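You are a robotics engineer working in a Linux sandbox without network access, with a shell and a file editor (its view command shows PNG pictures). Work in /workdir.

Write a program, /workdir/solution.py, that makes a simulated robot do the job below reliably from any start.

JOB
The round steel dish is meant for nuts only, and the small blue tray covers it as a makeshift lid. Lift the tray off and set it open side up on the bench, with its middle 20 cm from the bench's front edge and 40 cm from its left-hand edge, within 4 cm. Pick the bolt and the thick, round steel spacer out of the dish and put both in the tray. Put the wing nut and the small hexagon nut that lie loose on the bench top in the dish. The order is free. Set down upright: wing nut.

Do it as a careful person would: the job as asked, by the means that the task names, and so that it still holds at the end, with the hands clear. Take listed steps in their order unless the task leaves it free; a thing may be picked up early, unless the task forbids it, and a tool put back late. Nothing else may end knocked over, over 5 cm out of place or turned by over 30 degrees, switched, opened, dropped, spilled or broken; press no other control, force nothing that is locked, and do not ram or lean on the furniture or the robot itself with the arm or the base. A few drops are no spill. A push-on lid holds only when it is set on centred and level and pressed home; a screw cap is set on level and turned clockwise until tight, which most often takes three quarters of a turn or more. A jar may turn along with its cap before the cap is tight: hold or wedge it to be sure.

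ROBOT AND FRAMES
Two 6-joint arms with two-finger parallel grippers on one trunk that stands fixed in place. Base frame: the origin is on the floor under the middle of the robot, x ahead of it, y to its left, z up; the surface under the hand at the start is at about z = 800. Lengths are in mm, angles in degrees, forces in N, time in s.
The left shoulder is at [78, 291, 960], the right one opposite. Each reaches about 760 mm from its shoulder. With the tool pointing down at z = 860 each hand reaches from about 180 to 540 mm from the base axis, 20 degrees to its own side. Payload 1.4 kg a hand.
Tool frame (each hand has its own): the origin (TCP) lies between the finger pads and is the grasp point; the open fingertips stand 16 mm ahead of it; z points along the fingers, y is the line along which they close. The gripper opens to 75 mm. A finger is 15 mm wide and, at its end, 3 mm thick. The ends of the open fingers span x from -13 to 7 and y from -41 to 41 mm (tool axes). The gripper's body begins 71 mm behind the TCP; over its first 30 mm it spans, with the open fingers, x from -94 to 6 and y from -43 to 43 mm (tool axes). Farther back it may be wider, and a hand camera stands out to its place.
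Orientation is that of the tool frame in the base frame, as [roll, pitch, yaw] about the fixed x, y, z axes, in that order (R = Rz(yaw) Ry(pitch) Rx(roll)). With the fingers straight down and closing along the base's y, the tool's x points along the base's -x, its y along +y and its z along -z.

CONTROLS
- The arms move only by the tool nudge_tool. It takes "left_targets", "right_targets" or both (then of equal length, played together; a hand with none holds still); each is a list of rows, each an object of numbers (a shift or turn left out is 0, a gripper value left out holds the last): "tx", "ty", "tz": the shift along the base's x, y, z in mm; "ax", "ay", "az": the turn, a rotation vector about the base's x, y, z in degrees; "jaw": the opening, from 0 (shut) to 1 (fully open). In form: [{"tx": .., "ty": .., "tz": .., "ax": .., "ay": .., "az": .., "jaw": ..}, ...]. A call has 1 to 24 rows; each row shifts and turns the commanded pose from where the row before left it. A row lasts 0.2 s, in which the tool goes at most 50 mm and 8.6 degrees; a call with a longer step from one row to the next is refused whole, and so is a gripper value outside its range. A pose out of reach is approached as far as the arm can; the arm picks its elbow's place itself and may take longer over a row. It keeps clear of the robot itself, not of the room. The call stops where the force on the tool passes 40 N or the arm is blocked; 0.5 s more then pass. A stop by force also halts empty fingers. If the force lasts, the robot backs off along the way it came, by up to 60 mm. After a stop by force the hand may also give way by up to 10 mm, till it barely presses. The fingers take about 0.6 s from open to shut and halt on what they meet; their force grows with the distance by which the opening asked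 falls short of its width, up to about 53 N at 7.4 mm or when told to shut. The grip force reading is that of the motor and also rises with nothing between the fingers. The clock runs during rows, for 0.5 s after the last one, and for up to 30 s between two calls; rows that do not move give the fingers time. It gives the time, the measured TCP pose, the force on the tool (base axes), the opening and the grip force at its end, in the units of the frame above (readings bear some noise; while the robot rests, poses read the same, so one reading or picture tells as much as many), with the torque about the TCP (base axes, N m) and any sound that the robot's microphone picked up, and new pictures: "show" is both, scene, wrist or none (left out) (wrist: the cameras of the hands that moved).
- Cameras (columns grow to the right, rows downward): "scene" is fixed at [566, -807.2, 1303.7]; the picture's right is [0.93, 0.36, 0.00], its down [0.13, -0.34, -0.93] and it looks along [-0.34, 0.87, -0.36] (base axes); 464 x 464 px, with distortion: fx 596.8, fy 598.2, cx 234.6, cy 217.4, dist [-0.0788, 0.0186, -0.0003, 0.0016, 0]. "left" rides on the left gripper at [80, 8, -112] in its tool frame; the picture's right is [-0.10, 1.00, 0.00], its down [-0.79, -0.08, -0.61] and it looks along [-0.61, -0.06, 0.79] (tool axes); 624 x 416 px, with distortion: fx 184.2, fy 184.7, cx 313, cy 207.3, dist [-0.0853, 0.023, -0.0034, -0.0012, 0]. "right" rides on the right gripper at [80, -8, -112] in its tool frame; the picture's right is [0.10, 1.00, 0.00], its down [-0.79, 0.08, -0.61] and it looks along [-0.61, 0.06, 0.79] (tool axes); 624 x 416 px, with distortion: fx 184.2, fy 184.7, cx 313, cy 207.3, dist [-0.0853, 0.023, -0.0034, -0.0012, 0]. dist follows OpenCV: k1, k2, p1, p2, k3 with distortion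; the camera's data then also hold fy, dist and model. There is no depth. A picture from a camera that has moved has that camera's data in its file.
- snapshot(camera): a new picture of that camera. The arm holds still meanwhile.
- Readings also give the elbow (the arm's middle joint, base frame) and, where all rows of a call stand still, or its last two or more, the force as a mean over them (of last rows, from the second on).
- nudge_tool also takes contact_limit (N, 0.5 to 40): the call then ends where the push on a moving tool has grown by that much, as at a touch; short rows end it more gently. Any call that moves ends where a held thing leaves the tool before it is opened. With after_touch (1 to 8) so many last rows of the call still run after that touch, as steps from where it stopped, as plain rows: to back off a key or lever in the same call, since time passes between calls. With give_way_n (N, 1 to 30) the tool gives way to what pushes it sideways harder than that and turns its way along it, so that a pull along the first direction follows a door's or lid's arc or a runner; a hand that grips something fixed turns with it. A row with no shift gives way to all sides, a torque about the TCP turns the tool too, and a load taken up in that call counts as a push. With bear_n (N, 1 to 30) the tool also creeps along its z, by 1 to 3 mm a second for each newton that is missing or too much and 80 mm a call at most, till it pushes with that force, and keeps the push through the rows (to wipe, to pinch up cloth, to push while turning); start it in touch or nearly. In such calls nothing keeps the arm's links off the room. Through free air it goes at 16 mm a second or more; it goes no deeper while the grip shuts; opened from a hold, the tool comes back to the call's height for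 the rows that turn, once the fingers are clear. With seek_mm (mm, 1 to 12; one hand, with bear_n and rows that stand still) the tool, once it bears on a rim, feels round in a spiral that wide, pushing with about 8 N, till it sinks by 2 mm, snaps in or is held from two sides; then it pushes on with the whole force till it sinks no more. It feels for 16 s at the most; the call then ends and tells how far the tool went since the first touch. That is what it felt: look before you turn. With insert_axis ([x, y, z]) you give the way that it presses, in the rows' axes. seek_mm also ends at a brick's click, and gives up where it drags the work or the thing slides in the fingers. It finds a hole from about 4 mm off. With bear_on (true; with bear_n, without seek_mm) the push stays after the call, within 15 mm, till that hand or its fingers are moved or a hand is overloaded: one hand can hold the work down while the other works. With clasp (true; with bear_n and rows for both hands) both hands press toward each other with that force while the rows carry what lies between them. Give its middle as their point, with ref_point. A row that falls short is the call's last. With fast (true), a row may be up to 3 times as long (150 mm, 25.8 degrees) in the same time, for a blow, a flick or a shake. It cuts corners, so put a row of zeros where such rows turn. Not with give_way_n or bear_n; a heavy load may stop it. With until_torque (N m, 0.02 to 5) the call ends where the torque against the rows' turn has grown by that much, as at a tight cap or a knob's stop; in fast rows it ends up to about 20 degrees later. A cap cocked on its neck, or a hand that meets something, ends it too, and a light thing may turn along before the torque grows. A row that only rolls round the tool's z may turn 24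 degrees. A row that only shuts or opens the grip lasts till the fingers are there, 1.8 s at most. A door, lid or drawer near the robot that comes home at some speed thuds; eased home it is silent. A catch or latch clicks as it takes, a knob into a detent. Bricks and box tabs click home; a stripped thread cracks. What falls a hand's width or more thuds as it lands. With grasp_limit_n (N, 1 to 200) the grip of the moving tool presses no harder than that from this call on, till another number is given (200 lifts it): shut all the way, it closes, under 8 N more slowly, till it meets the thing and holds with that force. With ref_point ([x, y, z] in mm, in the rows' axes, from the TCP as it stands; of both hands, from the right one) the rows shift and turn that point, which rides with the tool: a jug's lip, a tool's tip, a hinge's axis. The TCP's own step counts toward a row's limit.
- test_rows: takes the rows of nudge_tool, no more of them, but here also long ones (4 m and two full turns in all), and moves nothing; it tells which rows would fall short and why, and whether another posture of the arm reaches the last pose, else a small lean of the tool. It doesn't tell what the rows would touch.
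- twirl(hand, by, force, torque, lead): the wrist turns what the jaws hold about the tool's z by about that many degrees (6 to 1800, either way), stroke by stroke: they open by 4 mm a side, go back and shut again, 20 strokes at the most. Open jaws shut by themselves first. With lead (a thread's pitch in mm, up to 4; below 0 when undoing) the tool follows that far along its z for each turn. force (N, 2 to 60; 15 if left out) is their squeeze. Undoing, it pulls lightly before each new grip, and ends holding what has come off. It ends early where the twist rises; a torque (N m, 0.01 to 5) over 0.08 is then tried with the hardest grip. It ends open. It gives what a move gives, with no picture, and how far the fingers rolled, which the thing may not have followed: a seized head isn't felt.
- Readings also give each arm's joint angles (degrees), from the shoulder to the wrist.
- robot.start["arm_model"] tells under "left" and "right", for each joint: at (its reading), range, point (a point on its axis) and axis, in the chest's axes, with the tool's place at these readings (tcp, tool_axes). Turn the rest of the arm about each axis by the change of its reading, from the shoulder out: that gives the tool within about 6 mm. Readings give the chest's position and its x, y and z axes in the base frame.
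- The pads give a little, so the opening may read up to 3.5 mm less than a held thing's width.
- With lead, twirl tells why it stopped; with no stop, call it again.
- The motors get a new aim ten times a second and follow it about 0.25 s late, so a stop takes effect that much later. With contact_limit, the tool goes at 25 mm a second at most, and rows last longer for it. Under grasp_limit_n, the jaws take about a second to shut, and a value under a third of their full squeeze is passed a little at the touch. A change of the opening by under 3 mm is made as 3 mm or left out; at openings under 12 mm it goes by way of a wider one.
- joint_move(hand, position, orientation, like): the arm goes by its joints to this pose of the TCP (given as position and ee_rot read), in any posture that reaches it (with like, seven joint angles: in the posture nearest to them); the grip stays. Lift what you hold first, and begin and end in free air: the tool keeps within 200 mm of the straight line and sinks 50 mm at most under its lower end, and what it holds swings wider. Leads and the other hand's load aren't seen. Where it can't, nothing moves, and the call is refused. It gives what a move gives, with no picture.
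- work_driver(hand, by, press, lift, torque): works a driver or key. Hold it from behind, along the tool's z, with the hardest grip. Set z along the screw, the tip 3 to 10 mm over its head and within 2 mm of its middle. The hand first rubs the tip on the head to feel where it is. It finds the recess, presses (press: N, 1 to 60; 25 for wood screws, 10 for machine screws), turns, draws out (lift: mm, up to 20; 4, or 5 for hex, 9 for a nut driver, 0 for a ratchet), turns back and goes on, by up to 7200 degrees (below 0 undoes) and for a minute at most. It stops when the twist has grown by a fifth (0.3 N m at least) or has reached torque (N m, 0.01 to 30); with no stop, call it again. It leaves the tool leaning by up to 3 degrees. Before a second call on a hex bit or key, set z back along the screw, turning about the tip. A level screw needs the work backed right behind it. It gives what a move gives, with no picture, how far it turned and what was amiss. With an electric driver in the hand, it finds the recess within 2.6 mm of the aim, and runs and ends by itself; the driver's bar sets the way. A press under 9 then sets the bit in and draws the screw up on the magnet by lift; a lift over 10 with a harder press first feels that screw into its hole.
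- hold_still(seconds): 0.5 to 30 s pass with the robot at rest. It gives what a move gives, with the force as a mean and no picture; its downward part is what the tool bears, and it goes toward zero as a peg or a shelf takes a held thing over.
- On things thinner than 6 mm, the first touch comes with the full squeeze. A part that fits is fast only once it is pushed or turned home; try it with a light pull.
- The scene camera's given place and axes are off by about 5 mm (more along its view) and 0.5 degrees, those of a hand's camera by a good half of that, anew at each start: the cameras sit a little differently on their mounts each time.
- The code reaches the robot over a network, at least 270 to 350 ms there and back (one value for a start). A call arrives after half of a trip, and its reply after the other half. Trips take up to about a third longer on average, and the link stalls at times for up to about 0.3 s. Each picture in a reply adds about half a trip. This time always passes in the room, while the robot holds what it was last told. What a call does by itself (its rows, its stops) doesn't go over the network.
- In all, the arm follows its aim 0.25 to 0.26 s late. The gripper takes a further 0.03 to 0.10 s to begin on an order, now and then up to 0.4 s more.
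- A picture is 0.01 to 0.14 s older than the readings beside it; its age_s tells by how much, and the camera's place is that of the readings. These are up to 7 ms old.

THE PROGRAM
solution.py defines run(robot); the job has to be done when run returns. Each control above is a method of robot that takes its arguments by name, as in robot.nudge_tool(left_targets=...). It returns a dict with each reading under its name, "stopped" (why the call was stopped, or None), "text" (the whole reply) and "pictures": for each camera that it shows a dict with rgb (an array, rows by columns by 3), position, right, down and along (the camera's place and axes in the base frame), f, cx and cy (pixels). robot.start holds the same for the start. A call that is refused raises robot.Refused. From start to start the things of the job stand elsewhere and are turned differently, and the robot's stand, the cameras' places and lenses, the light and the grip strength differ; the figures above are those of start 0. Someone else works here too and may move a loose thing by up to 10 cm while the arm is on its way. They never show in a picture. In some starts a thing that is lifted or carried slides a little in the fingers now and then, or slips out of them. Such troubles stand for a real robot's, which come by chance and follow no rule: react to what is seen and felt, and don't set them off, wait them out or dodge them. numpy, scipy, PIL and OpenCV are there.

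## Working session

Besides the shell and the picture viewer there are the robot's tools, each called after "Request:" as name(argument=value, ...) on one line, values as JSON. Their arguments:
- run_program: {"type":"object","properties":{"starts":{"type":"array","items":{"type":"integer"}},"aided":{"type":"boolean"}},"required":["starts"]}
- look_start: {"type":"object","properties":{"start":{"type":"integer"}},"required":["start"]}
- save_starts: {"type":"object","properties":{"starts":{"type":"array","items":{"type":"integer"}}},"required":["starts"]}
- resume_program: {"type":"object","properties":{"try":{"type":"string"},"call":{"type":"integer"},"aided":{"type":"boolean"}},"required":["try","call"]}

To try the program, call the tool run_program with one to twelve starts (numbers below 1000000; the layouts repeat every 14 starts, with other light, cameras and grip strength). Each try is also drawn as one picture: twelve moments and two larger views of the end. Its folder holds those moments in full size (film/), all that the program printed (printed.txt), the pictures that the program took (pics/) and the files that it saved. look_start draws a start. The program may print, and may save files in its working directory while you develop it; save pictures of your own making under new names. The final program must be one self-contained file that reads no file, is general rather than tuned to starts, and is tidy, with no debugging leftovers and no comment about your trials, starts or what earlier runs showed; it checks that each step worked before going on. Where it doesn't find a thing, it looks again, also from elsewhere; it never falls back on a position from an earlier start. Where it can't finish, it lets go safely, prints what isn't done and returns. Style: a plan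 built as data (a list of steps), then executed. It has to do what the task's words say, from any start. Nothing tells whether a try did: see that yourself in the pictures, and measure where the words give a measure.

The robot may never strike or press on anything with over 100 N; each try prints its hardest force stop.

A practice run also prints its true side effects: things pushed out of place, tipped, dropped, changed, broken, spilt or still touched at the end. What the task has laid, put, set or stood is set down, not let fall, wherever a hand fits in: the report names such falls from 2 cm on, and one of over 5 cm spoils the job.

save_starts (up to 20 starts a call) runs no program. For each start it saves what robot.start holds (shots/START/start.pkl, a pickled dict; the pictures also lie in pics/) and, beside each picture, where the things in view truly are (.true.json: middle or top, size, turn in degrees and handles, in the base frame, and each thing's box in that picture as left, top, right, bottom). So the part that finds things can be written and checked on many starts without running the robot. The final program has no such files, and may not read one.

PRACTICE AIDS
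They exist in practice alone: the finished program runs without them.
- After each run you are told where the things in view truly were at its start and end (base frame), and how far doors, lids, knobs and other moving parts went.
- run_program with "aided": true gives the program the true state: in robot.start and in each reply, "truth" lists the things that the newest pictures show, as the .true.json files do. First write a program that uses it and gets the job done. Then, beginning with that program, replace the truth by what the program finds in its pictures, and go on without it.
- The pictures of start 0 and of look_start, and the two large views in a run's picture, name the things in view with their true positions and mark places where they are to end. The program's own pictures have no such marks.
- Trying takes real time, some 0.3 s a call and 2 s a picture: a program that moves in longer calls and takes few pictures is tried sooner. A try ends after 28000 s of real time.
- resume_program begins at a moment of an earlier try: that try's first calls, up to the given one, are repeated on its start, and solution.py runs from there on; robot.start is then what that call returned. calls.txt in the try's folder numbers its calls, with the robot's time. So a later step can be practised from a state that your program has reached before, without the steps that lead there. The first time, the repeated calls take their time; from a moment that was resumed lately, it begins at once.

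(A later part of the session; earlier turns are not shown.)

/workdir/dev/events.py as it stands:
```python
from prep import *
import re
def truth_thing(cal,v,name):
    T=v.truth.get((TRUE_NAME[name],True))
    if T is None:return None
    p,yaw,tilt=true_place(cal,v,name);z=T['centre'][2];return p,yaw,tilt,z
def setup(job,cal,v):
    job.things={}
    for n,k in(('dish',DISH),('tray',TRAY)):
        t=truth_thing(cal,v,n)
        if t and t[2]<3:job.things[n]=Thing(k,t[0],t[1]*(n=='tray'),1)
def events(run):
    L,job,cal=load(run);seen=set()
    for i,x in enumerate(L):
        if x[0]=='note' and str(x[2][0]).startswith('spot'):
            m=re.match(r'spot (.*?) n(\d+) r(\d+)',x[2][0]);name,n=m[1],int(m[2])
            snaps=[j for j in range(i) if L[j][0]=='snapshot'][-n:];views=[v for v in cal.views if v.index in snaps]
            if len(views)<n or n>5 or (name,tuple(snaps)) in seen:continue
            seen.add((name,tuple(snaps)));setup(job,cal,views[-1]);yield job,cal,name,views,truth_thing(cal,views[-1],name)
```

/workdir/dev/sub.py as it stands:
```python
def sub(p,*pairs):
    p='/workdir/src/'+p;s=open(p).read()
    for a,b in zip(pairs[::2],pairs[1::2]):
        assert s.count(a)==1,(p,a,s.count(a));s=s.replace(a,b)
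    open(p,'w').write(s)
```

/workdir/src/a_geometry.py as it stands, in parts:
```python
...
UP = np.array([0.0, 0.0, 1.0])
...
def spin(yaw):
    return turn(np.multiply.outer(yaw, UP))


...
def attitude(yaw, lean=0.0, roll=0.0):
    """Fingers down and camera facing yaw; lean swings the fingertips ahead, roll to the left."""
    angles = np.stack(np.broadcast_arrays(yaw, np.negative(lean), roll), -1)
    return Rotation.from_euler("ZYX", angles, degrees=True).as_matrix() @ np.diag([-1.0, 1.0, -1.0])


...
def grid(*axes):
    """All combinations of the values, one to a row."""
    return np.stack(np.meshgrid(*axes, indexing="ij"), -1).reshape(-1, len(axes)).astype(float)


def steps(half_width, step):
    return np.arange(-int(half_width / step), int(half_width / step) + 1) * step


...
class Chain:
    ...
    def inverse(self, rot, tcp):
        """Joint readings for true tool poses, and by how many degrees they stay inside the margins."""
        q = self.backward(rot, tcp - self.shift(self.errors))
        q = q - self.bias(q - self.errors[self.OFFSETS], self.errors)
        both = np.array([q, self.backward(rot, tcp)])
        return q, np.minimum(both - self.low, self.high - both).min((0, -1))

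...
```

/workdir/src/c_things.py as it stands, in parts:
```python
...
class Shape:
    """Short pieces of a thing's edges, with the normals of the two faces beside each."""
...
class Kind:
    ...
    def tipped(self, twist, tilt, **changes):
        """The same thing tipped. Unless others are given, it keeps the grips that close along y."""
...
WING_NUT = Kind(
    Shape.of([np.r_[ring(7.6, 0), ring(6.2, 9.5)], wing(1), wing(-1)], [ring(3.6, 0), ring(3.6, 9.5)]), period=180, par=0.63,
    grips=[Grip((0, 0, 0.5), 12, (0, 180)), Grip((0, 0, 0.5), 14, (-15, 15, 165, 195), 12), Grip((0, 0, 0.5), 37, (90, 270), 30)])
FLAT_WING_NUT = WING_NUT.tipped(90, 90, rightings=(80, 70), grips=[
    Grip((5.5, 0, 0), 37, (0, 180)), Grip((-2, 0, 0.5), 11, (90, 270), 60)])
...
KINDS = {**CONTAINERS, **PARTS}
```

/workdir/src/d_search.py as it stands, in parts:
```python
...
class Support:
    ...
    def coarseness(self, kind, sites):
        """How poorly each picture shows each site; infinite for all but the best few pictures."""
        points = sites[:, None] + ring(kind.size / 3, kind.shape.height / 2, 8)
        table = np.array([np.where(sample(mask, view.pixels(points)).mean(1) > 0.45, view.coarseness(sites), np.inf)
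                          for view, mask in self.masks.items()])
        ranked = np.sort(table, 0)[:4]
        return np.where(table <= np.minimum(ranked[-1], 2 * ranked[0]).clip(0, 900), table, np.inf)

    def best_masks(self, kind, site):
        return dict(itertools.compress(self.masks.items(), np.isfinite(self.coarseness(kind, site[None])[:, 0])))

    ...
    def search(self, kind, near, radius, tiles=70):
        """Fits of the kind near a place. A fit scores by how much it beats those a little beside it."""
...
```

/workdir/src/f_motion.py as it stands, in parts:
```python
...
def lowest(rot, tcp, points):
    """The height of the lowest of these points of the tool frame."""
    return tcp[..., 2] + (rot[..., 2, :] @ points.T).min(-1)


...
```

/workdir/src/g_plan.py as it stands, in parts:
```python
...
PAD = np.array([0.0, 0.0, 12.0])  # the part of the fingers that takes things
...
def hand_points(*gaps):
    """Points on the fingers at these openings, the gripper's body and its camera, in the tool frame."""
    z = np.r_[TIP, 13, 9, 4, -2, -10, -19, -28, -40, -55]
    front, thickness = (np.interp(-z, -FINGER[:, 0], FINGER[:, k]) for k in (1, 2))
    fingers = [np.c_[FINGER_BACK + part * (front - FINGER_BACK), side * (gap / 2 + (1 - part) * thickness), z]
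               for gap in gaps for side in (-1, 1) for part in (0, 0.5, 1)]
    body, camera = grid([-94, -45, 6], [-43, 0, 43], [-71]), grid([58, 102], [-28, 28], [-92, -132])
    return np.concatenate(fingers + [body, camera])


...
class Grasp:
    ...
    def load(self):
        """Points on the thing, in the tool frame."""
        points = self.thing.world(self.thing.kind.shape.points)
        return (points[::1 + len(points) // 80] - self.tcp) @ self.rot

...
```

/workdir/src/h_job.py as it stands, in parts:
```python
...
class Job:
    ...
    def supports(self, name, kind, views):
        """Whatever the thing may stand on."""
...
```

```bash
cd /workdir && ls runs/020_start80 runs/020_start80/film | head -40; cat runs/020_start80/printed.txt | head -20; cat dev/notes.py; cat dev/trace.py
```

```text
runs/020_start80:
calls.txt
film
film.png
log.pkl
pics
printed.txt
solution.py

runs/020_start80/film:
00_0s.png
01_25s.png
02_47s.png
03_68s.png
04_111s.png
05_156s.png
06_199s.png
07_256s.png
08_324s.png
09_405s.png
10_523s.png
11_649s.png
Moving the wing nut onto the bench: the fingers did not get it
Not done: the tray onto the bench; the bolt into the tray; the spacer into the tray; the hexagon nut into the dish; the wing nut into the dish
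import sys,pickle,glob,numpy as np
np.set_printoptions(linewidth=200,suppress=True,precision=1)
for p in sorted(glob.glob(f'/workdir/runs/{sys.argv[1]}/log.pkl')):
    print('##',p.split('/')[-2]);L=pickle.load(open(p,'rb'))
    for i,(n,k,r) in enumerate(L):
        if n=='note':
            s=' '.join(map(str,r)).replace('  ',' ').replace('. ',' ').replace('.]',']').replace('[ ','[')
            if len(sys.argv)<3 or any(w in s for w in sys.argv[2:]):print(i,s)
        elif r.get('stopped'):print(i,'STOP',r['stopped'][:90])
import sys,pickle,numpy as np
np.set_printoptions(linewidth=200,suppress=True,precision=1)
L=pickle.load(open(f'/workdir/runs/{sys.argv[1]}/log.pkl','rb'));a,b=int(sys.argv[2]),int(sys.argv[3]);last={}
for i,(n,k,r) in enumerate(L):
    ch=''
    if n!='note':
        for t in r.get('truth',[]) or []:
            if 'centre' in t and t['name'] in('fuse tray','steel parts dish','bolt','steel spacer','wing nut','nut'):
                x=(*map(int,t['centre']),int(t['yaw']),t['tilt'])
                if last.get(t['name'],x)!=x:ch+=f" <{t['name'].split()[-1]} {x}>"
                last[t['name']]=x
    if not a<=i<b:continue
    if n=='note':print(i,'note',*r);continue
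    if n=='snapshot':print(i,'snap',k['camera'],ch);continue
    if n=='start':continue
    h='left' if 'left_targets' in k else 'right';rows=k.get(h+'_targets',[{}])
    print(i,h[0],len(rows),'j',rows[0].get('jaw') and round(rows[0]['jaw']*75),np.array(r[h+'_position']),np.array(r[h+'_ee_rot']).round(),'Fz',r[h+'_contact_force'][2],'gap',r[h+'_finger_gap'],r[h+'_gripper_force'],(r['stopped'] or '')[:70],ch)
```

```bash
cd /workdir/dev && export OMP_NUM_THREADS=1 OPENBLAS_NUM_THREADS=1 && cat > t_dishmove.py <<'EOF'
import pickle, sys, numpy as np
L=pickle.load(open(f'../runs/{sys.argv[1]}/log.pkl','rb'))
last={}
for i,(n,kw,r) in enumerate(L):
    if n=='note':
        if r[0] in('pick','down','nopick') or 'LANDED' in str(r[0]) or 'RESULT' in str(r[0]): print(i,*r)
        continue
    for t in r.get('truth',[]) or []:
        if t['name'] in('steel parts dish','fuse tray') and 'centre' in t:
            c=np.array(t['centre'])
            if t['name'] not in last or np.linalg.norm(c-last[t['name']])>1.5:
                print(i,n,t['name'],c,t['tilt'],t['yaw'], r.get('time_s')); last[t['name']]=c
EOF
python3 t_dishmove.py 020_start80
```

```text
0 start fuse tray [456.  20. 850.] 0 -90.0 0.0
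0 start steel parts dish [456.  20. 821.] 0 -90.0 0.0
53 down wing nut [118. -40.   0.] k0 [ 390. -201.  800.] gap 36.4 cost 24
68 LANDED wing nut [385.0, -197.0, 805.0] 114
77 pick wing nut right [117.  -0.   0.] k3 [5.5 0.  0. ]  open 57 gap 36.4 cost 0
79 down wing nut [117.  22.   0.] k2 [ 390. -121.  800.] gap 36.4 cost 14
86 nudge_tool fuse tray [454.  20. 852.] 2 -90.0 172.8
86 nudge_tool steel parts dish [455.  20. 823.] 2 -90.0 172.8
89 nudge_tool fuse tray [420.  16. 857.] 24 -87.0 176.8
89 nudge_tool steel parts dish [443.  19. 839.] 30 -88.0 176.8
91 nudge_tool fuse tray [422.  17. 856.] 20 -87.0 179.3
91 nudge_tool steel parts dish [445.  20. 837.] 27 -89.0 179.3
93 nudge_tool fuse tray [430.  23. 857.] 24 -87.0 182.7
93 nudge_tool steel parts dish [455.  25. 840.] 32 -89.0 182.7
94 nudge_tool fuse tray [434.  25. 857.] 26 -87.0 184.3
94 nudge_tool steel parts dish [459.  28. 842.] 33 -89.0 184.3
95 nudge_tool fuse tray [457.  31. 847.] 18 -87.0 185.8
95 nudge_tool steel parts dish [477.  31. 821.] 0 -90.0 185.8
96 pick wing nut right [117. -40.  -7.] k2 [5.5 0.  0. ] FAIL the fingers did not get it open 57 gap 0.0 cost 43
117 pick wing nut right [-27.  40.   0.] k2 [5.5 0.  0. ]  open 57 gap 36.2 cost 29
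119 down wing nut [-57. -40.   0.] k0 [ 391. -120.  800.] gap 36.2 cost 35
134 pick wing nut right [33. -0.  0.] k0 [0.  0.  0.5]  open 32 gap 11.6 cost 1
136 down wing nut [33. -0.  0.] k0 [ 431. -220.  800.] gap 11.6 cost 0
143 RESULT wing nut [432.0, -221.0, 810.0] 0
150 down wing nut [115.  40.   0.] k0 [ 391. -120.  800.] gap 36.4 cost 20
162 LANDED wing nut [393.0, -126.0, 805.0] 114
178 pick wing nut right [116.  -0.   0.] k3 [5.5 0.  0. ]  open 57 gap 36.2 cost 1
180 down wing nut [126. -22.  -0.] k2 [ 391. -120.  800.] gap 36.2 cost 17
204 pick wing nut right [-62. -40.   0.] k2 [5.5 0.  0. ]  open 57 gap 36.4 cost 29
206 down wing nut [-42.  40.  -0.] k0 [ 391. -120.  800.] gap 36.4 cost 34
224 pick wing nut right [47. -0.  0.] k0 [0.  0.  0.5]  open 32 gap 11.6 cost 1
226 down wing nut [47. -0.  0.] k0 [ 431. -220.  800.] gap 11.6 cost 0
233 RESULT wing nut [430.0, -219.0, 810.0] 0
240 down wing nut [-83. -40.   0.] k0 [391. -80. 800.] gap 36.4 cost 18
282 LANDED wing nut [389.0, -85.0, 805.0] 114
291 pick wing nut right [99. 10.  0.] k3 [5.5 0.  0. ]  open 57 gap 36.4 cost 8
293 down wing nut [119. -12.   0.] k2 [ 391. -118.  800.] gap 36.4 cost 14
311 pick wing nut right [117.  40.   0.] k2 [5.5 0.  0. ]  open 57 gap 36.4 cost 30
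313 down wing nut [137. -40.  -0.] k0 [ 391. -118.  800.] gap 36.4 cost 34
331 pick wing nut right [45. -0.  0.] k0 [0.  0.  0.5]  open 32 gap 11.6 cost 1
333 down wing nut [45. -0.  0.] k0 [ 432. -218.  800.] gap 11.6 cost 0
341 RESULT wing nut [431.0, -216.0, 810.0] 0
```

```bash
cd /workdir && python3 dev/trace.py 020_start80 80 100; ls runs/020_start80/pics | head -80 | tr '\n' ' '
```

```text
80 r 4 j None [ 388.6 -122.8  839.3] [180.  23. -63.] Fz 1.6 gap 36.4 57.1   <nut (390, -123, 828, -152, 91)>
81 r 6 j None [ 390.2 -123.8  817.3] [179.  23. -63.] Fz 2.9 gap 36.4 56.6   <nut (391, -124, 806, -152, 91)>
82 r 1 j 49 [ 393.  -122.5  817.3] [-180.   23.  -63.] Fz 2.7 gap 49.5 0.0   <nut (391, -124, 806, -152, 90)>
83 r 7 j None [ 389.5 -122.2  856.2] [179.  23. -63.] Fz -2.8 gap 49.5 0.1  
84 snap right 
85 note spot wing nut n1 r18 0.84 k2 [ 392. -123.  800.] 118 err [0.6 2.  0. ] -89 tilt 90 1.1s
86 r 16 j 57 [ 385.4 -114.8  859.5] [180. -40. -62.] Fz 9.4 gap 57.1 0.0   <tray (454, 20, 852, -90, 2)> <bolt (455, 40, 824, -90, 2)> <spacer (455, -10, 823, -90, 2)> <dish (455, 20, 823, -90, 2)>
87 snap right 
88 note spot wing nut n1 r18 0.80 k2 [ 393. -123.  800.] 117 err [1.1 1.4 0. ] 89 tilt 90 1.0s
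89 r 3 j 57 [ 379.9 -116.9  836.8] [-176.  -40.  -62.] Fz 4.9 gap 57.1 0.1   <tray (420, 16, 857, -87, 24)> <bolt (399, 23, 817, -94, 23)> <spacer (409, -13, 817, -65, 30)> <dish (443, 19, 839, -88, 30)>
90 r 3 j None [ 381.5 -116.4  836.8] [-175.  -40.  -62.] Fz 2.6 gap 57.1 0.0   <tray (420, 17, 857, -87, 23)> <bolt (399, 23, 817, -94, 22)> <spacer (410, -12, 818, -65, 29)> <dish (443, 20, 839, -89, 29)>
91 r 1 j None [ 382.4 -116.4  839.6] [-175.  -40.  -62.] Fz 2.4 gap 57.1 0.1   <tray (422, 17, 856, -87, 20)> <bolt (400, 24, 817, -94, 19)> <spacer (410, -12, 818, -65, 27)> <dish (445, 20, 837, -89, 27)>
92 r 2 j None [ 382.5 -116.3  839.2] [-175.  -40.  -62.] Fz 4.9 gap 57.0 0.0   <tray (423, 17, 856, -87, 20)> <bolt (400, 24, 818, -94, 19)> <spacer (411, -12, 818, -65, 27)>
93 r 6 j None [ 390.5 -110.4  829.7] [-170.  -39.  -66.] Fz 11.9 gap 57.1 0.1   <tray (430, 23, 857, -87, 24)> <bolt (412, 30, 817, -94, 25)> <spacer (422, -6, 817, -66, 32)> <dish (455, 25, 840, -89, 32)>
94 r 4 j None [ 394.2 -107.7  828.3] [-168.  -40.  -68.] Fz 13.9 gap 57.1 0.0   <tray (434, 25, 857, -87, 26)> <bolt (416, 33, 817, -94, 26)> <spacer (426, -3, 818, -67, 33)> <dish (459, 28, 842, -89, 33)>
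95 r 1 j 0.0 [ 393.1 -107.3  818.4] [-170.  -39.  -66.] Fz 9.1 gap 0.0 40.0   <tray (457, 31, 847, -87, 18)> <bolt (451, 31, 820, -111, 119)> <spacer (451, -2, 821, -59, 0)> <nut (404, -132, 806, -116, 90)> <dish (477, 31, 821, -90, 0)>
96 note pick wing nut right [117. -40.  -7.] k2 [5.5 0.  0. ] FAIL the fingers did not get it open 57 gap 0.0 cost 43
97 r 1 j 12 [ 390.7 -109.   817.7] [-171.  -40.  -64.] Fz 11.1 gap 11.9 0.0  
98 r 10 j None [ 391.2 -109.1  863.5] [-171.  -39.  -64.] Fz -1.7 gap 12.1 0.0  
99 r 20 j 75 [ 454.9 -106.9  900.3] [180.  -0. 180.] Fz -1.8 gap 75.0 0.0  
000_left.json 000_left.png 000_right.json 000_right.png 000_scene.json 000_scene.png 006_left.json 006_left.png 010_left.json 010_left.png 014_left.json 014_left.png 018_left.json 018_left.png 022_left.json 022_left.png 025_left.json 025_left.png 031_right.json 031_right.png 034_right.json 034_right.png 039_right.json 039_right.png 043_right.json 043_right.png 047_right.json 047_right.png 051_right.json 051_right.png 076_right.json 076_right.png 078_right.json 078_right.png 081_right.json 081_right.png 094_right.json 094_right.png 096_right.json 096_right.png 109_right.json 109_right.png 112_right.json 112_right.png 115_right.json 115_right.png 131_right.json 131_right.png 133_right.json 133_right.png 146_right.json 146_right.png 159_right.json 159_right.png 162_right.json 162_right.png 165_right.json 165_right.png 167_right.json 167_right.png 169_right.json 169_right.png 182_right.json 182_right.png 186_right.json 186_right.png 188_right.json 188_right.png 190_right.json 190_right.png 207_right.json 207_right.png 209_right.json 209_right.png 222_right.json 222_right.png 235_right.json 235_right.png 237_right.json 237_right.png 
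```

View /workdir/runs/020_start80/film.png

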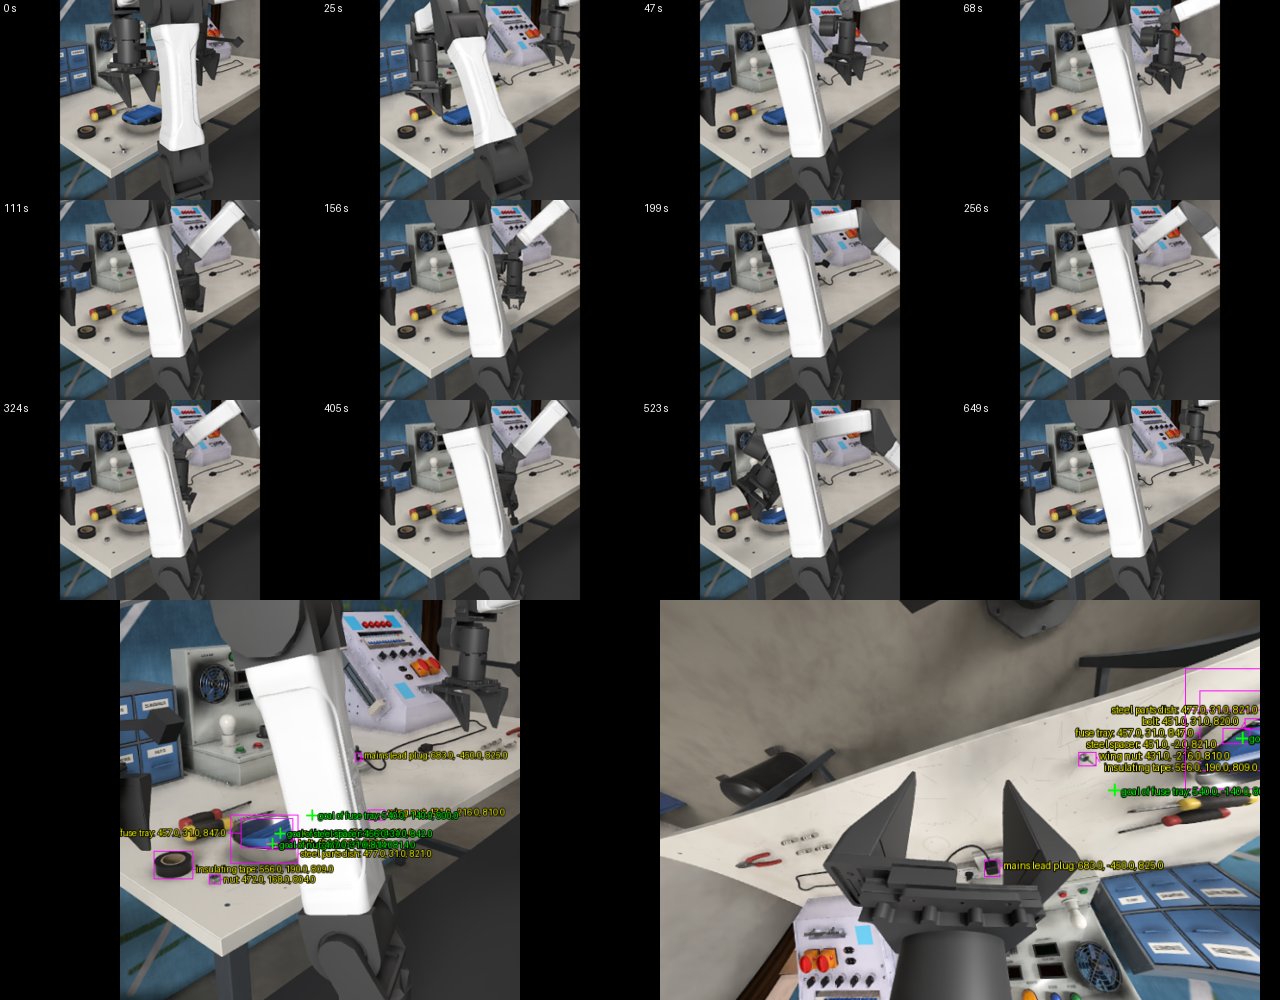

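```bash
cd /workdir/dev && cat t_kinds.py; python3 notes.py '020_start83' 'spot wing' pick down | cut -c1-150 | head -70
```

```text
from events import *
from multiprocessing import Pool
def one(run):
    out=[]
    for job,cal,name,views,t in events(run):
        if name not in PARTS or t is None:continue
        p,yaw,tilt,z=t
        sup=[s for s in job.supports(name,KINDS[name][0],views) if s.includes(p[None])[0]]
        if not sup:continue
        s=sup[-1];p=p*[1,1,0]+s.z*UP
        if not s.best_masks(KINDS[name][0],p):continue
        best=[max(s.search(k,p,14),key=lambda t:t.score,default=None) for k in KINDS[name]]
        out.append((name,tilt,s.z,run,views[-1].index,len(views),[b.score if b else 0 for b in best],[np.linalg.norm(b.place-p) if b else 99 for b in best],min(v.coarseness(p) for v in views)))
    return out
if __name__=='__main__':
    runs=[os.path.basename(p)[:-4] for g in sys.argv[1:] for p in sorted(glob.glob('/workdir/view/'+g+'.cal'))]
    with Pool(2) as P:R=sum(P.map(one,runs,1),[])
    pickle.dump(R,open('/tmp/kinds.pkl','wb'))
    for name in PARTS:
        rows=[r for r in R if r[0]==name];up=[r for r in rows if name=='bolt' or r[1]<15 or r[1]>165]
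        S=np.array([r[6] for r in up]);print(name,len(up),'upright score pct',np.percentile(S[:,0],[0,5,25,50]),'ratios max/95/50',[np.percentile(S[:,k]/S[:,0].clip(.1),[100,95,50]) for k in range(1,S.shape[1])])
        for r in rows:
            if r not in up or r[6][0]<.6:print('   ',r[1:6],np.array(r[6]),np.array(r[7]).round(),round(r[8]))
## 020_start83
42 spot wing nut n12 r450 1.25 k0 [537 167 800] 17 err [-0.3 0.6 0 ] 1 tilt 0 4.9s
50 down wing nut [-143 -40  0] k0 [340 -32 800] gap 36.4 cost 10
61 spot wing nut n2 r170 0.97 k3 [339 -31 800] 216 err [1.7 0.8 4 ] 89 tilt 114 9.5s
65 spot wing nut n1 r18 0.72 k2 [338 -33 800] 214 err [0.6 -1.9 4 ] 88 tilt 114 0.9s
68 spot wing nut n1 r18 0.93 k3 [344 -27 800] 218 err [6.3 3.6 4 ] -89 tilt 114 1.2s
71 spot wing nut n1 r18 0.81 k3 [340 -30 800] 216 err [2.9 0.5 4 ] 89 tilt 114 0.9s
78 pick wing nut left [36 -0 0] k3 [5.5 0 0 ] open 57 gap 36.3 cost 1
80 down wing nut [46 -22  0] k2 [340  9 800] gap 36.3 cost 3
86 spot wing nut n1 r18 NOT near [340  9 800] 2.6s
87 spot wing nut n1 r130 NOT near [340  9 800] 5.2s
94 spot wing nut n2 r170 0.73 k1 [344  5 800] 275 err [6 -3 0] -44 tilt 90 8.8s
103 spot wing nut n3 r170 NOT near [553 69 800] 18.5s
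110 spot wing nut n2 r170 NOT near [572 60 842] 12.8s
117 spot wing nut n2 r170 NOT near [391 209 800] 8.2s
124 spot wing nut n2 r170 0.82 k2 [338  9 800] 229 err [0.2 -0.6 0 ] -89 tilt 90 11.7s
131 spot wing nut n2 r170 NOT near [388 -191 800] 8.4s
138 spot wing nut n2 r170 NOT near [561 207 800] 11.6s
145 spot wing nut n2 r170 NOT near [560  7 800] 12.4s
153 spot wing nut n2 r170 NOT near [558 -193 800] 7.9s
157 spot wing nut n1 r18 0.69 k2 [334 14 800] 226 err [-3.7 4.3 0 ] 87 tilt 90 1.2s
163 pick wing nut left [-134 -40  0] k2 [5.5 0 0 ] open 57 gap 36.4 cost 29
165 down wing nut [-124  40  0] k0 [340 11 800] gap 36.4 cost 22
171 spot wing nut n1 r18 0.88 k0 [339  7 800] 153 err [1.3 -3.3 0 ] 7 tilt 0 1.1s
176 spot wing nut n1 r18 0.84 k0 [339 11 800] 147 err [1.6 0.4 0 ] 0 tilt 0 1.1s
183 pick wing nut right [-33 -0  0] k0 [0 0 0.5] open 32 gap 11.3 cost 1
185 down wing nut [-33 -0  0] k0 [378 -169 800] gap 11.3 cost 0
191 spot wing nut n1 r18 0.91 k0 [376 -168 800] 148 err [0.9 -0.1 0 ] 1 tilt 0 1.1s
200 down wing nut [138 -40 -0] k0 [340 11 800] gap 36.4 cost 11
211 spot wing nut n2 r170 0.82 k3 [338 11 800] 139 err [2.3 -1.4 4 ] -88 tilt 114 4.6s
221 spot wing nut n3 r170 NOT near [555 69 800] 10.2s
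228 spot wing nut n2 r170 NOT near [554 68 842] 6.8s
235 spot wing nut n2 r170 NOT near [391 210 800] 4.6s
242 spot wing nut n2 r170 0.73 k3 [338 10 800] 137 err [2.2 -2.4 4 ] 90 tilt 114 6.5s
249 spot wing nut n2 r170 NOT near [388 -190 800] 6.8s
256 spot wing nut n2 r170 NOT near [561 209 800] 9.1s
263 spot wing nut n2 r170 NOT near [560  9 800] 15.5s
271 spot wing nut n2 r170 NOT near [558 -191 800] 9.5s
275 spot wing nut n1 r18 0.78 k3 [338 13 800] 135 err [2.2 0.3 4 ] 88 tilt 114 1.4s
281 pick wing nut right [135 -0  0] k3 [5.5 0 0 ] open 57 gap 36.4 cost 1
283 down wing nut [135 22  0] k2 [340 12 800] gap 36.4 cost 2
289 spot wing nut n1 r18 0.65 k0 [343 13 800] 52 err [2.5 0.5 0 ] 6 tilt 90 0.6s
292 spot wing nut n1 r18 0.56 k2 [342 14 800] 142 err [1.4 1.7 0 ] -84 tilt 90 0.6s
295 spot wing nut n1 r18 0.55 k3 [343 12 800] 137 err [2.9 -0.4 0 ] -89 tilt 90 0.6s
298 spot wing nut n1 r18 0.59 k2 [342 13 800] 140 err [1.9 0.2 0 ] -86 tilt 90 0.6s
301 spot wing nut n1 r18 0.58 k3 [344 12 800] 138 err [3 -0.7 0 ] -88 tilt 90 0.6s
304 spot wing nut n1 r18 0.65 k1 [337  8 800] 175 err [-4 -4.9 0 ] -52 tilt 90 0.6s
307 spot wing nut n1 r18 1.04 k2 [343 11 800] 137 err [2 -1.2 0 ] -89 tilt 90 0.6s
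308 pick wing nut right [-5 10 0] k1 [-8  0  0.5] FAIL it does not stay where it is seen open 32 gap 32.3 cost 14
317 spot wing nut n2 r170 NOT near [342  7 800] 4.4s
326 spot wing nut n3 r170 NOT near [343 13 800] 5.8s
333 spot wing nut n2 r170 NOT near [556 70 800] 6.3s
342 spot wing nut n2 r170 NOT near [555 69 842] 6.7s
349 spot wing nut n2 r170 NOT near [392 211 800] 6.1s
356 spot wing nut n2 r170 0.93 k2 [342 11 800] 134 err [0.7 -2.2 0 ] 88 tilt 90 5.7s
361 spot wing nut n1 r18 0.64 k3 [344 11 800] 137 err [3 -1.5 0 ] -89 tilt 90 0.5s
364 spot wing nut n1 r18 0.64 k3 [341 15 800] 135 err [0 2.7 0 ] 89 tilt 90 0.6s
373 pick wing nut right [135 -0  0] k3 [5.5 0 0 ] open 57 gap 36.4 cost 1
375 down wing nut [135 22  0] k2 [341 12 800] gap 36.4 cost 2
381 spot wing nut n1 r18 0.81 k3 [343 14 800] 136 err [3.1 -1.6 4 ] -89 tilt 114 0.6s
384 spot wing nut n1 r18 0.72 k3 [342 15 800] 135 err [2.4 -0.5 4 ] 89 tilt 114 0.6s
390 pick wing nut right [135 -0  0] k3 [5.5 0 0 ] open 57 gap 36.4 cost 0
392 down wing nut [135 22  0] k2 [341 12 800] gap 36.4 cost 3
398 spot wing nut n1 r18 0.58 k2 [342 13 800] 137 err [2.7 -1.3 0 ] -89 tilt 90 0.6s
401 spot wing nut n1 r18 0.58 k3 [343 11 800] 135 err [3.7 -2.3 0 ] 89 tilt 90 0.6s
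404 spot wing nut n1 r18 0.61 k3 [340 16 800] 136 err [0.8 2.1 0 ] 90 tilt 90 0.6s
411 pick wing nut right [136 -0  0] k3 [5.5 0 0 ] open 57 gap 36.4 cost 0
413 down wing nut [136 22  0] k2 [341 12 800] gap 36.4 cost 2
419 spot wing nut n1 r18 0.82 k3 [341 14 800] 137 err [3.3 -1.5 4 ] -89 tilt 114 0.6s
422 spot wing nut n1 r18 0.79 k3 [340 15 800] 136 err [2.6 -0.4 4 ] 90 tilt 114 0.6s
```

```bash
cd /workdir/dev && export OMP_NUM_THREADS=1 OPENBLAS_NUM_THREADS=1 && cat sub.py events.py prep.py && python3 - <<'EOF'
from sub import sub
sub('../src/g_plan.py',
"body, camera = grid([-94, -45, 6], [-43, 0, 43], [-71]), grid([58, 102], [-28, 28], [-92, -132])",
"body, camera = grid([-98, -45, 6], steps(60, 30), [-68, -101]), grid([58, 102], [-28, 28], [-92, -132])")
sub('../src/c_things.py',
"FLAT_WING_NUT = WING_NUT.tipped(90, 90, rightings=(80, 70), grips=[",
"FLAT_WING_NUT = WING_NUT.tipped(90, 90, rightings=(80, 70), rolls=(0,), grips=[")
EOF
grep -n "body, camera" ../src/g_plan.py
```

```text
def sub(p,*pairs):
    p='/workdir/src/'+p;s=open(p).read()
    for a,b in zip(pairs[::2],pairs[1::2]):
        assert s.count(a)==1,(p,a,s.count(a));s=s.replace(a,b)
    open(p,'w').write(s)
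from prep import *
import re
def truth_thing(cal,v,name):
    T=v.truth.get((TRUE_NAME[name],True))
    if T is None:return None
    p,yaw,tilt=true_place(cal,v,name);z=T['centre'][2];return p,yaw,tilt,z
def setup(job,cal,v):
    job.things={}
    for n,k in(('dish',DISH),('tray',TRAY)):
        t=truth_thing(cal,v,n)
        if t and t[2]<3:job.things[n]=Thing(k,t[0],t[1]*(n=='tray'),1)
def events(run):
    L,job,cal=load(run);seen=set()
    for i,x in enumerate(L):
        if x[0]=='note' and str(x[2][0]).startswith('spot'):
            m=re.match(r'spot (.*?) n(\d+) r(\d+)',x[2][0]);name,n=m[1],int(m[2])
            snaps=[j for j in range(i) if L[j][0]=='snapshot'][-n:];views=[v for v in cal.views if v.index in snaps]
            if len(views)<n or n>5 or (name,tuple(snaps)) in seen:continue
            seen.add((name,tuple(snaps)));setup(job,cal,views[-1]);yield job,cal,name,views,truth_thing(cal,views[-1],name)
"""Calibrate all views of runs; cache poses in view/RUN.cal (small)."""
import sys
from replay import *
class Fake:
    def __init__(s,start):s.start=start
def prep(run):
    L=log(run);ch,views=views_of(L);job=Job(Fake(L[0][2]));cal=job.calibration=Calibration(list(ch.values()))
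    first=next(i for i,x in enumerate(L) if x[0]=='note' and 'spot tray' in str(x[2][0]) and 'NOT' not in x[2][0])
    sv=[v for v in views if v.index<first]
    for v in sv:cal.add(v)
    assert cal.begin();job.spot('tray',sv,cal.bench_point(235,300),450,.4)
    for reach,tol in((10,(20,10,5,5)),(5,(4,2,2)),(3,(4,2,2))):cal.refine(sv,job.landmarks(),reach,tol)
    dish=Thing(DISH,job.things['tray'].place*[1,1,0]+BENCH_Z*UP,0.)
    floor=cal.bench_point(*np.meshgrid(np.arange(6.,480,3),np.arange(6.,700,3)));clutter=find_clutter(sv,floor,[dish,job.things['tray']])
    lm=job.landmarks()
    for v in views[len(sv):][:45]:
        cal.add(v);p=true_place(cal,v,'tray')
        if p is None or p[2]>2:lm=[]
        elif not lm or np.linalg.norm(lm[0].place-p[0])>8:lm=[Thing(TRAY,p[0],p[1],1)]
        cal.refine([v],lm,6,(5,4));cal.refine([v],lm,3,(3,2))
    pickle.dump(dict(poses={v.index:(v.rot,v.place) for v in cal.views},shift={h:c.mount_shift for h,c in ch.items()},errors={h:c.errors for h,c in ch.items()},bench=(cal.bench.place,cal.bench.yaw),clutter=clutter),open(f'/workdir/view/{run}.cal','wb'))
def load(run):
    L=log(run);C=pickle.load(open(f'/workdir/view/{run}.cal','rb'));ch,views=views_of(L);job=Job(Fake(L[0][2]));cal=job.calibration
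    for a in job.arms:a.chain=ch[a.hand];a.chain.mount_shift=C['shift'][a.hand];a.chain.errors=C['errors'][a.hand]
    cal.chains=list(ch.values());cal.views=[v for v in views if v.index in C['poses']];cal.bench=Thing(None,*C['bench']);job.clutter=C['clutter']
    for v in cal.views:v.rot,v.place=C['poses'][v.index];v.free=v.unhidden(2.5)
    return L,job,cal
if __name__=='__main__':
    for run in sys.argv[1:]:
        t=time.time();prep(run);print(run,time.time()-t)
17:    body, camera = grid([-98, -45, 6], steps(60, 30), [-68, -101]), grid([58, 102], [-28, 28], [-92, -132])
18:    return np.concatenate(fingers + [body, camera])
```

```bash
cd /workdir/dev && export OMP_NUM_THREADS=1 OPENBLAS_NUM_THREADS=1 && head -30 replay.py; (python3 prep.py 020_start80 020_start81 &  python3 prep.py 020_start82 020_start83; wait) 2>&1 | tail
```

```text
import sys,pickle,time,os,glob
def lib(*files):
    src=''.join(open('/workdir/src/'+f).read() for f in files);exec(compile(src,'lib','exec'),globals())
lib(*sorted(f for f in os.listdir('/workdir/src') if f.endswith('.py')))
np.set_printoptions(linewidth=200,suppress=True,precision=2);cv2.setNumThreads(1)
TRUE_NAME={'tray':'fuse tray','dish':'steel parts dish','bolt':'bolt','spacer':'steel spacer','hexagon nut':'nut','wing nut':'wing nut'}
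RUNS=[os.path.basename(p) for p in sorted(glob.glob('/workdir/runs/01[01]_*'))]+['009_start0','009_start13','005_start2']
def log(run):return pickle.load(open(f'/workdir/runs/{run}/log.pkl','rb'))
def views_of(L):
    st=L[0][2];ch={h:Chain(st,h) for h in HANDS};last=st;out=[];T={}
    for i,(n,k,r) in enumerate(L):
        if n=='note':continue
        for t in r.get('truth',[]):T[(t['name'],'centre' in t)]=t
        if 'left_position' in r:last=r
        if n=='snapshot':
            v=View({**last,'pictures':r['pictures']},ch[k['camera']]);v.truth=dict(T);v.index=i;v.held=v.gap<22 and last[k['camera']+'_gripper_force']>20;out.append(v)
    return ch,out
def cached(run):return pickle.load(open('/workdir/view/%s.pkl'%run,'rb'))
def true_place(cal,v,name):
    T=v.truth
    if (TRUE_NAME[name],True) not in T:return None
    t=T[(TRUE_NAME[name],True)];top=cal.views[-1].truth[('workbench top',False)]['top']
    return cal.bench.world(np.r_[t['centre'][:2],t['foot_top_z'][0]]-[top[0]-260,top[1]+300,800]),t['yaw']+cal.bench.yaw,t['tilt']
def crop(v,centre,half,scale,curves=(),text=''):
    c=v.pixels(np.array(centre,float));M=np.array([[scale,0,half*scale-c[0]*scale],[0,scale,half*scale-c[1]*scale]])
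    im=cv2.warpAffine(v.rgb[...,::-1],M,(int(2*half*scale),)*2,flags=cv2.INTER_CUBIC)
    for P in curves:
        for p in v.pixels(P)@M[:,:2].T+M[:,2]:cv2.circle(im,tuple(np.round(p*16).astype(int)),14,(0,0,255),-1,cv2.LINE_AA,4)
    cv2.putText(im,f'{v.index} {text}',(4,16),0,0.5,(0,255,255),1);return im
def tile(ims,cols,name='view/sheet.png'):
020_start82 4.374509811401367
020_start83 19.963118076324463
020_start80 16.699553728103638
020_start81 9.964417457580566
```

```bash
cd /workdir/dev && export OMP_NUM_THREADS=1 OPENBLAS_NUM_THREADS=1 && cat > t_flat.py <<'EOF'
from events import *
from multiprocessing import Pool
def sunk(k,d):
    s=k.shape; keep=s.points[:,2]>d-0.01
    return replace(k,shape=Shape(s.points[keep]-d*UP,s.pieces[keep],s.faces[keep],s.other_faces[keep]))
K=KINDS['wing nut']
C=[K[0],K[1],K[2],sunk(K[2],1.5),K[3],sunk(K[3],1.5),sunk(K[3],3)]
def one(run):
    out=[]
    for job,cal,name,views,t in events(run):
        if name!='wing nut' or t is None or t[2]<20:continue
        p,yaw,tilt,z=t
        sup=[s for s in job.supports(name,KINDS[name][0],views) if s.includes(p[None])[0]]
        if not sup:continue
        s=sup[-1];p=p*[1,1,0]+s.z*UP
        if not s.best_masks(KINDS[name][0],p) or min(v.coarseness(p) for v in views)>330:continue
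        best=[max(s.search(k,p,14),key=lambda t:t.score,default=None) for k in C]
        out.append((tilt,run,views[-1].index,len(views),[b.score if b else 0 for b in best],[np.linalg.norm(b.place-p) if b else 99 for b in best]))
    return out
if __name__=='__main__':
    with Pool(2) as P:R=sum(P.map(one,['020_start80','020_start81','020_start83'],1),[])
    for r in sorted(R,key=lambda r:(r[0],r[3])):print(r[:4],np.array(r[4]),np.array(r[5]).round())
EOF
python3 t_flat.py
```

```text
(90, '020_start80', 84, 1) [0.64 0.45 0.81 0.79 0.6  0.59 0.55] [ 3. 10.  2.  1.  3.  2.  1.]
(90, '020_start80', 87, 1) [0.51 0.66 0.79 0.77 0.63 0.58 0.55] [7. 8. 1. 1. 5. 5. 5.]
(90, '020_start80', 185, 1) [0.5  0.68 0.83 0.8  0.64 0.59 0.52] [6. 6. 1. 0. 2. 2. 3.]
(90, '020_start80', 189, 1) [0.51 0.69 0.72 0.71 0.69 0.65 0.72] [5. 7. 1. 1. 1. 2. 3.]
(90, '020_start80', 192, 1) [0.38 0.43 0.78 0.78 0.49 0.52 0.53] [4. 8. 1. 1. 1. 2. 2.]
(90, '020_start80', 195, 1) [0.48 0.67 0.83 0.81 0.66 0.63 0.62] [7. 7. 1. 1. 2. 2. 3.]
(90, '020_start80', 298, 1) [0.42 0.66 0.83 0.82 0.64 0.64 0.55] [5. 6. 1. 1. 4. 4. 4.]
(90, '020_start81', 78, 1) [0.77 0.6  1.13 1.14 0.69 0.71 0.67] [3. 6. 2. 1. 5. 4. 3.]
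(90, '020_start81', 99, 1) [0.48 0.53 0.92 0.92 0.92 0.98 0.99] [9. 4. 3. 1. 1. 3. 5.]
(90, '020_start81', 102, 1) [0.51 0.92 0.95 0.95 0.79 0.82 0.8 ] [0. 4. 1. 1. 4. 4. 5.]
(90, '020_start81', 105, 1) [0.57 0.63 0.9  0.91 0.8  0.91 0.94] [11.  7.  3.  1.  0.  2.  4.]
(90, '020_start81', 139, 1) [0.77 0.6  1.09 1.12 0.69 0.69 0.67] [3. 6. 2. 1. 6. 4. 3.]
(90, '020_start81', 160, 1) [0.58 0.56 0.83 0.81 0.75 0.75 0.66] [4. 8. 1. 1. 1. 1. 2.]
(90, '020_start81', 174, 1) [0.67 0.76 0.94 0.92 0.8  0.81 0.59] [5. 5. 1. 0. 1. 2. 3.]
(90, '020_start83', 85, 1) [0.61 0.69 0.73 0.63 0.72 0.71 0.66] [12.  8.  4.  2.  4.  4.  4.]
(90, '020_start83', 156, 1) [0.55 0.63 0.68 0.63 0.58 0.61 0.57] [9. 7. 6. 2. 6. 4. 4.]
(90, '020_start80', 102, 2) [0.43 0.64 0.85 0.86 0.78 0.78 0.75] [6. 5. 3. 3. 5. 6. 6.]
(90, '020_start81', 94, 2) [0.58 0.68 1.06 1.05 0.92 0.9  0.86] [8. 5. 1. 1. 3. 3. 4.]
(90, '020_start81', 155, 2) [0.51 0.64 1.02 1.   0.82 0.78 0.74] [8. 6. 1. 1. 2. 3. 4.]
(90, '020_start83', 91, 2) [0.63 0.72 0.76 0.73 0.58 0.6  0.59] [5. 7. 1. 2. 4. 5. 5.]
(90, '020_start83', 121, 2) [0.55 0.65 0.88 0.82 0.55 0.6  0.59] [5. 8. 1. 1. 5. 6. 6.]
(114, '020_start80', 70, 1) [0.4  0.46 0.44 0.42 0.77 0.77 0.77] [2. 7. 2. 2. 3. 2. 2.]
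(114, '020_start80', 164, 1) [0.37 0.53 0.84 0.8  0.8  0.79 0.73] [3. 9. 4. 3. 1. 0. 1.]
(114, '020_start80', 170, 1) [0.38 0.56 0.73 0.69 0.82 0.8  0.73] [3. 9. 5. 4. 2. 1. 1.]
(114, '020_start80', 284, 1) [0.32 0.79 0.71 0.7  0.81 0.77 0.73] [14.  1.  3.  1.  1.  2.  3.]
(114, '020_start81', 64, 1) [0.56 0.56 0.42 0.42 0.9  0.92 0.94] [ 1. 10. 12.  8.  2.  2.  1.]
(114, '020_start81', 122, 1) [0.61 0.58 0.67 0.66 1.   0.97 0.92] [9. 8. 7. 7. 2. 1. 0.]
(114, '020_start83', 64, 1) [0.5  0.66 0.74 0.71 0.7  0.7  0.72] [7. 3. 3. 3. 4. 5. 6.]
(114, '020_start83', 70, 1) [0.57 0.49 0.81 0.81 0.81 0.78 0.79] [7. 7. 3. 3. 4. 5. 5.]
(114, '020_start80', 64, 2) [0.38 0.65 0.58 0.6  0.94 0.96 0.97] [ 7. 13.  2.  2.  3.  3.  3.]
(114, '020_start80', 158, 2) [0.48 0.51 0.83 0.84 0.9  0.92 0.91] [3. 5. 2. 1. 0. 0. 0.]
(114, '020_start80', 248, 2) [0.42 0.63 0.71 0.76 0.84 0.86 0.83] [3. 6. 2. 1. 1. 1. 1.]
(114, '020_start80', 278, 2) [0.26 0.24 0.42 0.42 0.87 0.75 0.61] [ 9. 14.  2.  2.  1.  0.  0.]
(114, '020_start81', 58, 2) [0.69 0.8  0.96 0.95 1.04 1.03 0.99] [3. 5. 0. 0. 1. 1. 1.]
(114, '020_start81', 117, 2) [0.48 0.58 0.57 0.55 0.97 0.95 0.88] [8. 7. 1. 1. 1. 1. 1.]
(114, '020_start83', 58, 2) [0.66 0.56 0.9  0.91 1.05 1.05 1.01] [5. 7. 1. 1. 2. 2. 2.]
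(114, '020_start83', 208, 2) [0.55 0.51 0.77 0.79 0.87 0.81 0.74] [5. 5. 1. 1. 3. 2. 3.]
(114, '020_start83', 239, 2) [0.59 0.75 0.66 0.66 0.74 0.71 0.69] [3. 6. 1. 0. 3. 3. 3.]
(114, '020_start80', 257, 3) [0.41 0.34 0.35 0.4  0.79 0.82 0.78] [ 3. 13. 13.  3.  0.  0.  2.]
```

```bash
cd /workdir/dev && python3 notes.py '020_start81' pick down LANDED RESULT STOP| cut -c1-150 | head -40;  python3 notes.py '020_start82' pick down LANDED RESULT | cut -c1-150 | head -20; cat t_tipplan.py
```

```text
## 020_start81
50 down wing nut [35 -40  0] k0 [280 80 800] gap 36.4 cost 16
62 LANDED wing nut [285.0, 84.0, 805.0] 114
71 pick wing nut left [36 -0 0] k3 [5.5 0 0 ] open 57 gap 36.4 cost 1
73 down wing nut [46 22 0] k2 [319 -1 800] gap 36.4 cost 5
88 pick wing nut left [-135  40  7] k2 [5.5 0 0 ] FAIL the fingers did not get it open 57 gap 0.0 cost 42
111 pick wing nut left [-152  30  14] k2 [5.5 0 0 ] FAIL the fingers did not get it open 57 gap 0.0 cost 69
130 pick wing nut left [2 -0 0] k3 [5.5 0 0 ] open 57 gap 36.4 cost 1
132 down wing nut [42 22 0] k2 [319 -1 800] gap 36.4 cost 5
149 pick wing nut left [-137  40  7] k2 [5.5 0 0 ] FAIL the fingers did not get it open 57 gap 0.0 cost 56
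167 pick wing nut left [21 -0 0] k2 [5.5 0 0 ] open 57 gap 36.4 cost 1
169 down wing nut [41 -0 0] k2 [319 -1 800] gap 36.4 cost 404
176 RESULT wing nut [319.0, 0.0, 806.0] 90
## 020_start82
from events import *
from multiprocessing import Pool
def desc(g):
    yaw,ml,roll=Rotation.from_matrix(g.rot@np.diag([-1,1,-1.])).as_euler('ZYX',degrees=True)
    return '[%s y%4.0f l%3.0f r%3.0f c%3.0f]'%(g.arm.hand[0],yaw,-ml,roll,g.cost)
def one(args):
    run,name,k,where=args
    L,job,cal=load(run);setup(job,cal,cal.views[-1]);rng=np.random.default_rng(hash((run[-2:].encode()[1],k,where))%1000)
    for a in job.arms:a.q=a.stance(*PARK)
    step=next(s for s in PLAN if s.thing==name);kind=KINDS[name][k];out=[]
    for _ in range(4):
        if where==0:
            while True:
                p=job.things['dish'].place*[1,1,0]+[*rng.uniform(-130,130,2),800]
                if all(not c.covers(p,35) for c in job.containers()) and job.is_open_bench(p+ring(25,0)).all():break
        else:p=job.things['dish'].place+[*rng.uniform(-28,28,2),14]
        t=Thing(kind,p,rng.uniform(0,360));txt='';t0=time.time()
        for n in range(4):
            job.things[name]=t
            if n and job.is_done(step):break
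            room=job.room(without=name);goals=job.goals(step,t.kind);g=best_grasp(job.arms,t,goals,room)
            if g is None:txt+=' NONE %s yaw %d dish %s'%(t.place.round(),t.yaw,job.things['dish'].place.round());break
            d=best_drop(g,goals,room);t=d.thing;txt+=' '+desc(g)+desc(d)+'z%d%s'%(t.place[2],'T'*t.kind.is_tipped)
        else:txt+=' LOOP'
        out.append(f'{name} k{k} w{where} {time.time()-t0:.0f}s'+txt)
    return '\n'.join(out)
if __name__=='__main__':
    jobs=[('015_start5%d'%(i%8),n,k,w) for i,(n,k,w) in enumerate((n,k,w) for n in ('wing nut','spacer','hexagon nut') for k in range(1,len(KINDS[n])) for w in (0,1))]
    with Pool(2) as P:print('\n'.join(P.map(one,jobs,1)))
```

```bash
cd /workdir/dev && export OMP_NUM_THREADS=1 OPENBLAS_NUM_THREADS=1 && cat > t_reach.py <<'EOF'
from events import *
L,job,cal=load('020_start81');ch=job.arms[0].chain
print(ch.low,ch.high,ch.points[0])
for lean in (40,-40):
  print('lean',lean); print('    ',' '.join('%4d'%h for h in range(-180,180,15)))
  for reach in range(240,561,40):
    h=np.arange(-180,180,15.);rot=attitude(h-30,lean,0*h);at=ch.points[0]*[1,1,0]+reach*spin(-30)[:,0]+800*UP
    tcp=at-rot@PAD;tcp[:,2]+=at[2]-lowest(rot,tcp,hand_points(50))
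    m=np.minimum(ch.inverse(rot,tcp)[1],ch.inverse(rot,tcp+54*UP)[1])
    print(reach,'',' '.join('%4d'%x if x>0 else '   .' for x in m))
EOF
python3 t_reach.py
```

```text
[-143.  -83.   38.  -83.   27. -110.] [168. 113. 163.  85. 153. 110.] [ 59.9 299.9 919.1]
lean 40
     -180 -165 -150 -135 -120 -105  -90  -75  -60  -45  -30  -15    0   15   30   45   60   75   90  105  120  135  150  165
240     .    .    .    .    .    .    .   12   14    6    0    .    .    .    0    6   14   13    .    .    .    .    .    .
280     .    .    .    .    .    .    .   15   22   14    7    3    2    3    7   14   22   17    .    .    .    .    .    .
320     .    .    .    .    .    .    .   18   24   22   16   12   11   12   16   22   22   20    1    .    .    .    .    .
360     .    .    .    .    .    .    1   20   25   30   25   21   20   21   25   28   22   20    3    .    .    .    .    .
400     .    .    .    .    .    .    2   21   25   31   35   31   29   31   35   29   23   20    5    .    .    .    .    .
440     .    .    .    .    .    .    3   22   25   31   40   41   40   41   38   29   23   20    4    .    .    .    .    .
480     .    .    .    .    .    .    .   17   26   32   41   51   51   49   38   29   23   17    .    .    .    .    .    .
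520     .    .    .    .    .    .    .    .   21   32   41   50   52   49   38   30   20    .    .    .    .    .    .    .
560     .    .    .    .    .    .    .    .    .   16   29   35   37   35   28   16    .    .    .    .    .    .    .    .
lean -40
     -180 -165 -150 -135 -120 -105  -90  -75  -60  -45  -30  -15    0   15   30   45   60   75   90  105  120  135  150  165
240     .    .    .    2   14   23   22   13    5    .    .    .    .    .    .    .    5   13   23   25   14    2    .    .
280     .    .    .    .   17   22   21   10    0    .    .    .    .    .    .    .    0   10   21   24   21    1    .    .
320     .    .    .    .   11   21   18    5    .    .    .    .    .    .    .    .    .    5   19   24   16    .    .    .
360     .    .    .    .    7   21   15    .    .    .    .    .    .    .    .    .    .    .   15   23   12    .    .    .
400     .    .    .    .    4   20   10    .    .    .    .    .    .    .    .    .    .    .   10   23    8    .    .    .
440     .    .    .    .    2   20    2    .    .    .    .    .    .    .    .    .    .    .    2   23    6    .    .    .
480     .    .    .    .    .   18    .    .    .    .    .    .    .    .    .    .    .    .    .   19    3    .    .    .
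520     .    .    .    .    .    0    .    .    .    .    .    .    .    .    .    .    .    .    .    0    2    .    .    .
560     .    .    .    .    .    .    .    .    .    .    .    .    .    .    .    .    .    .    .    .    0    .    .    .
```

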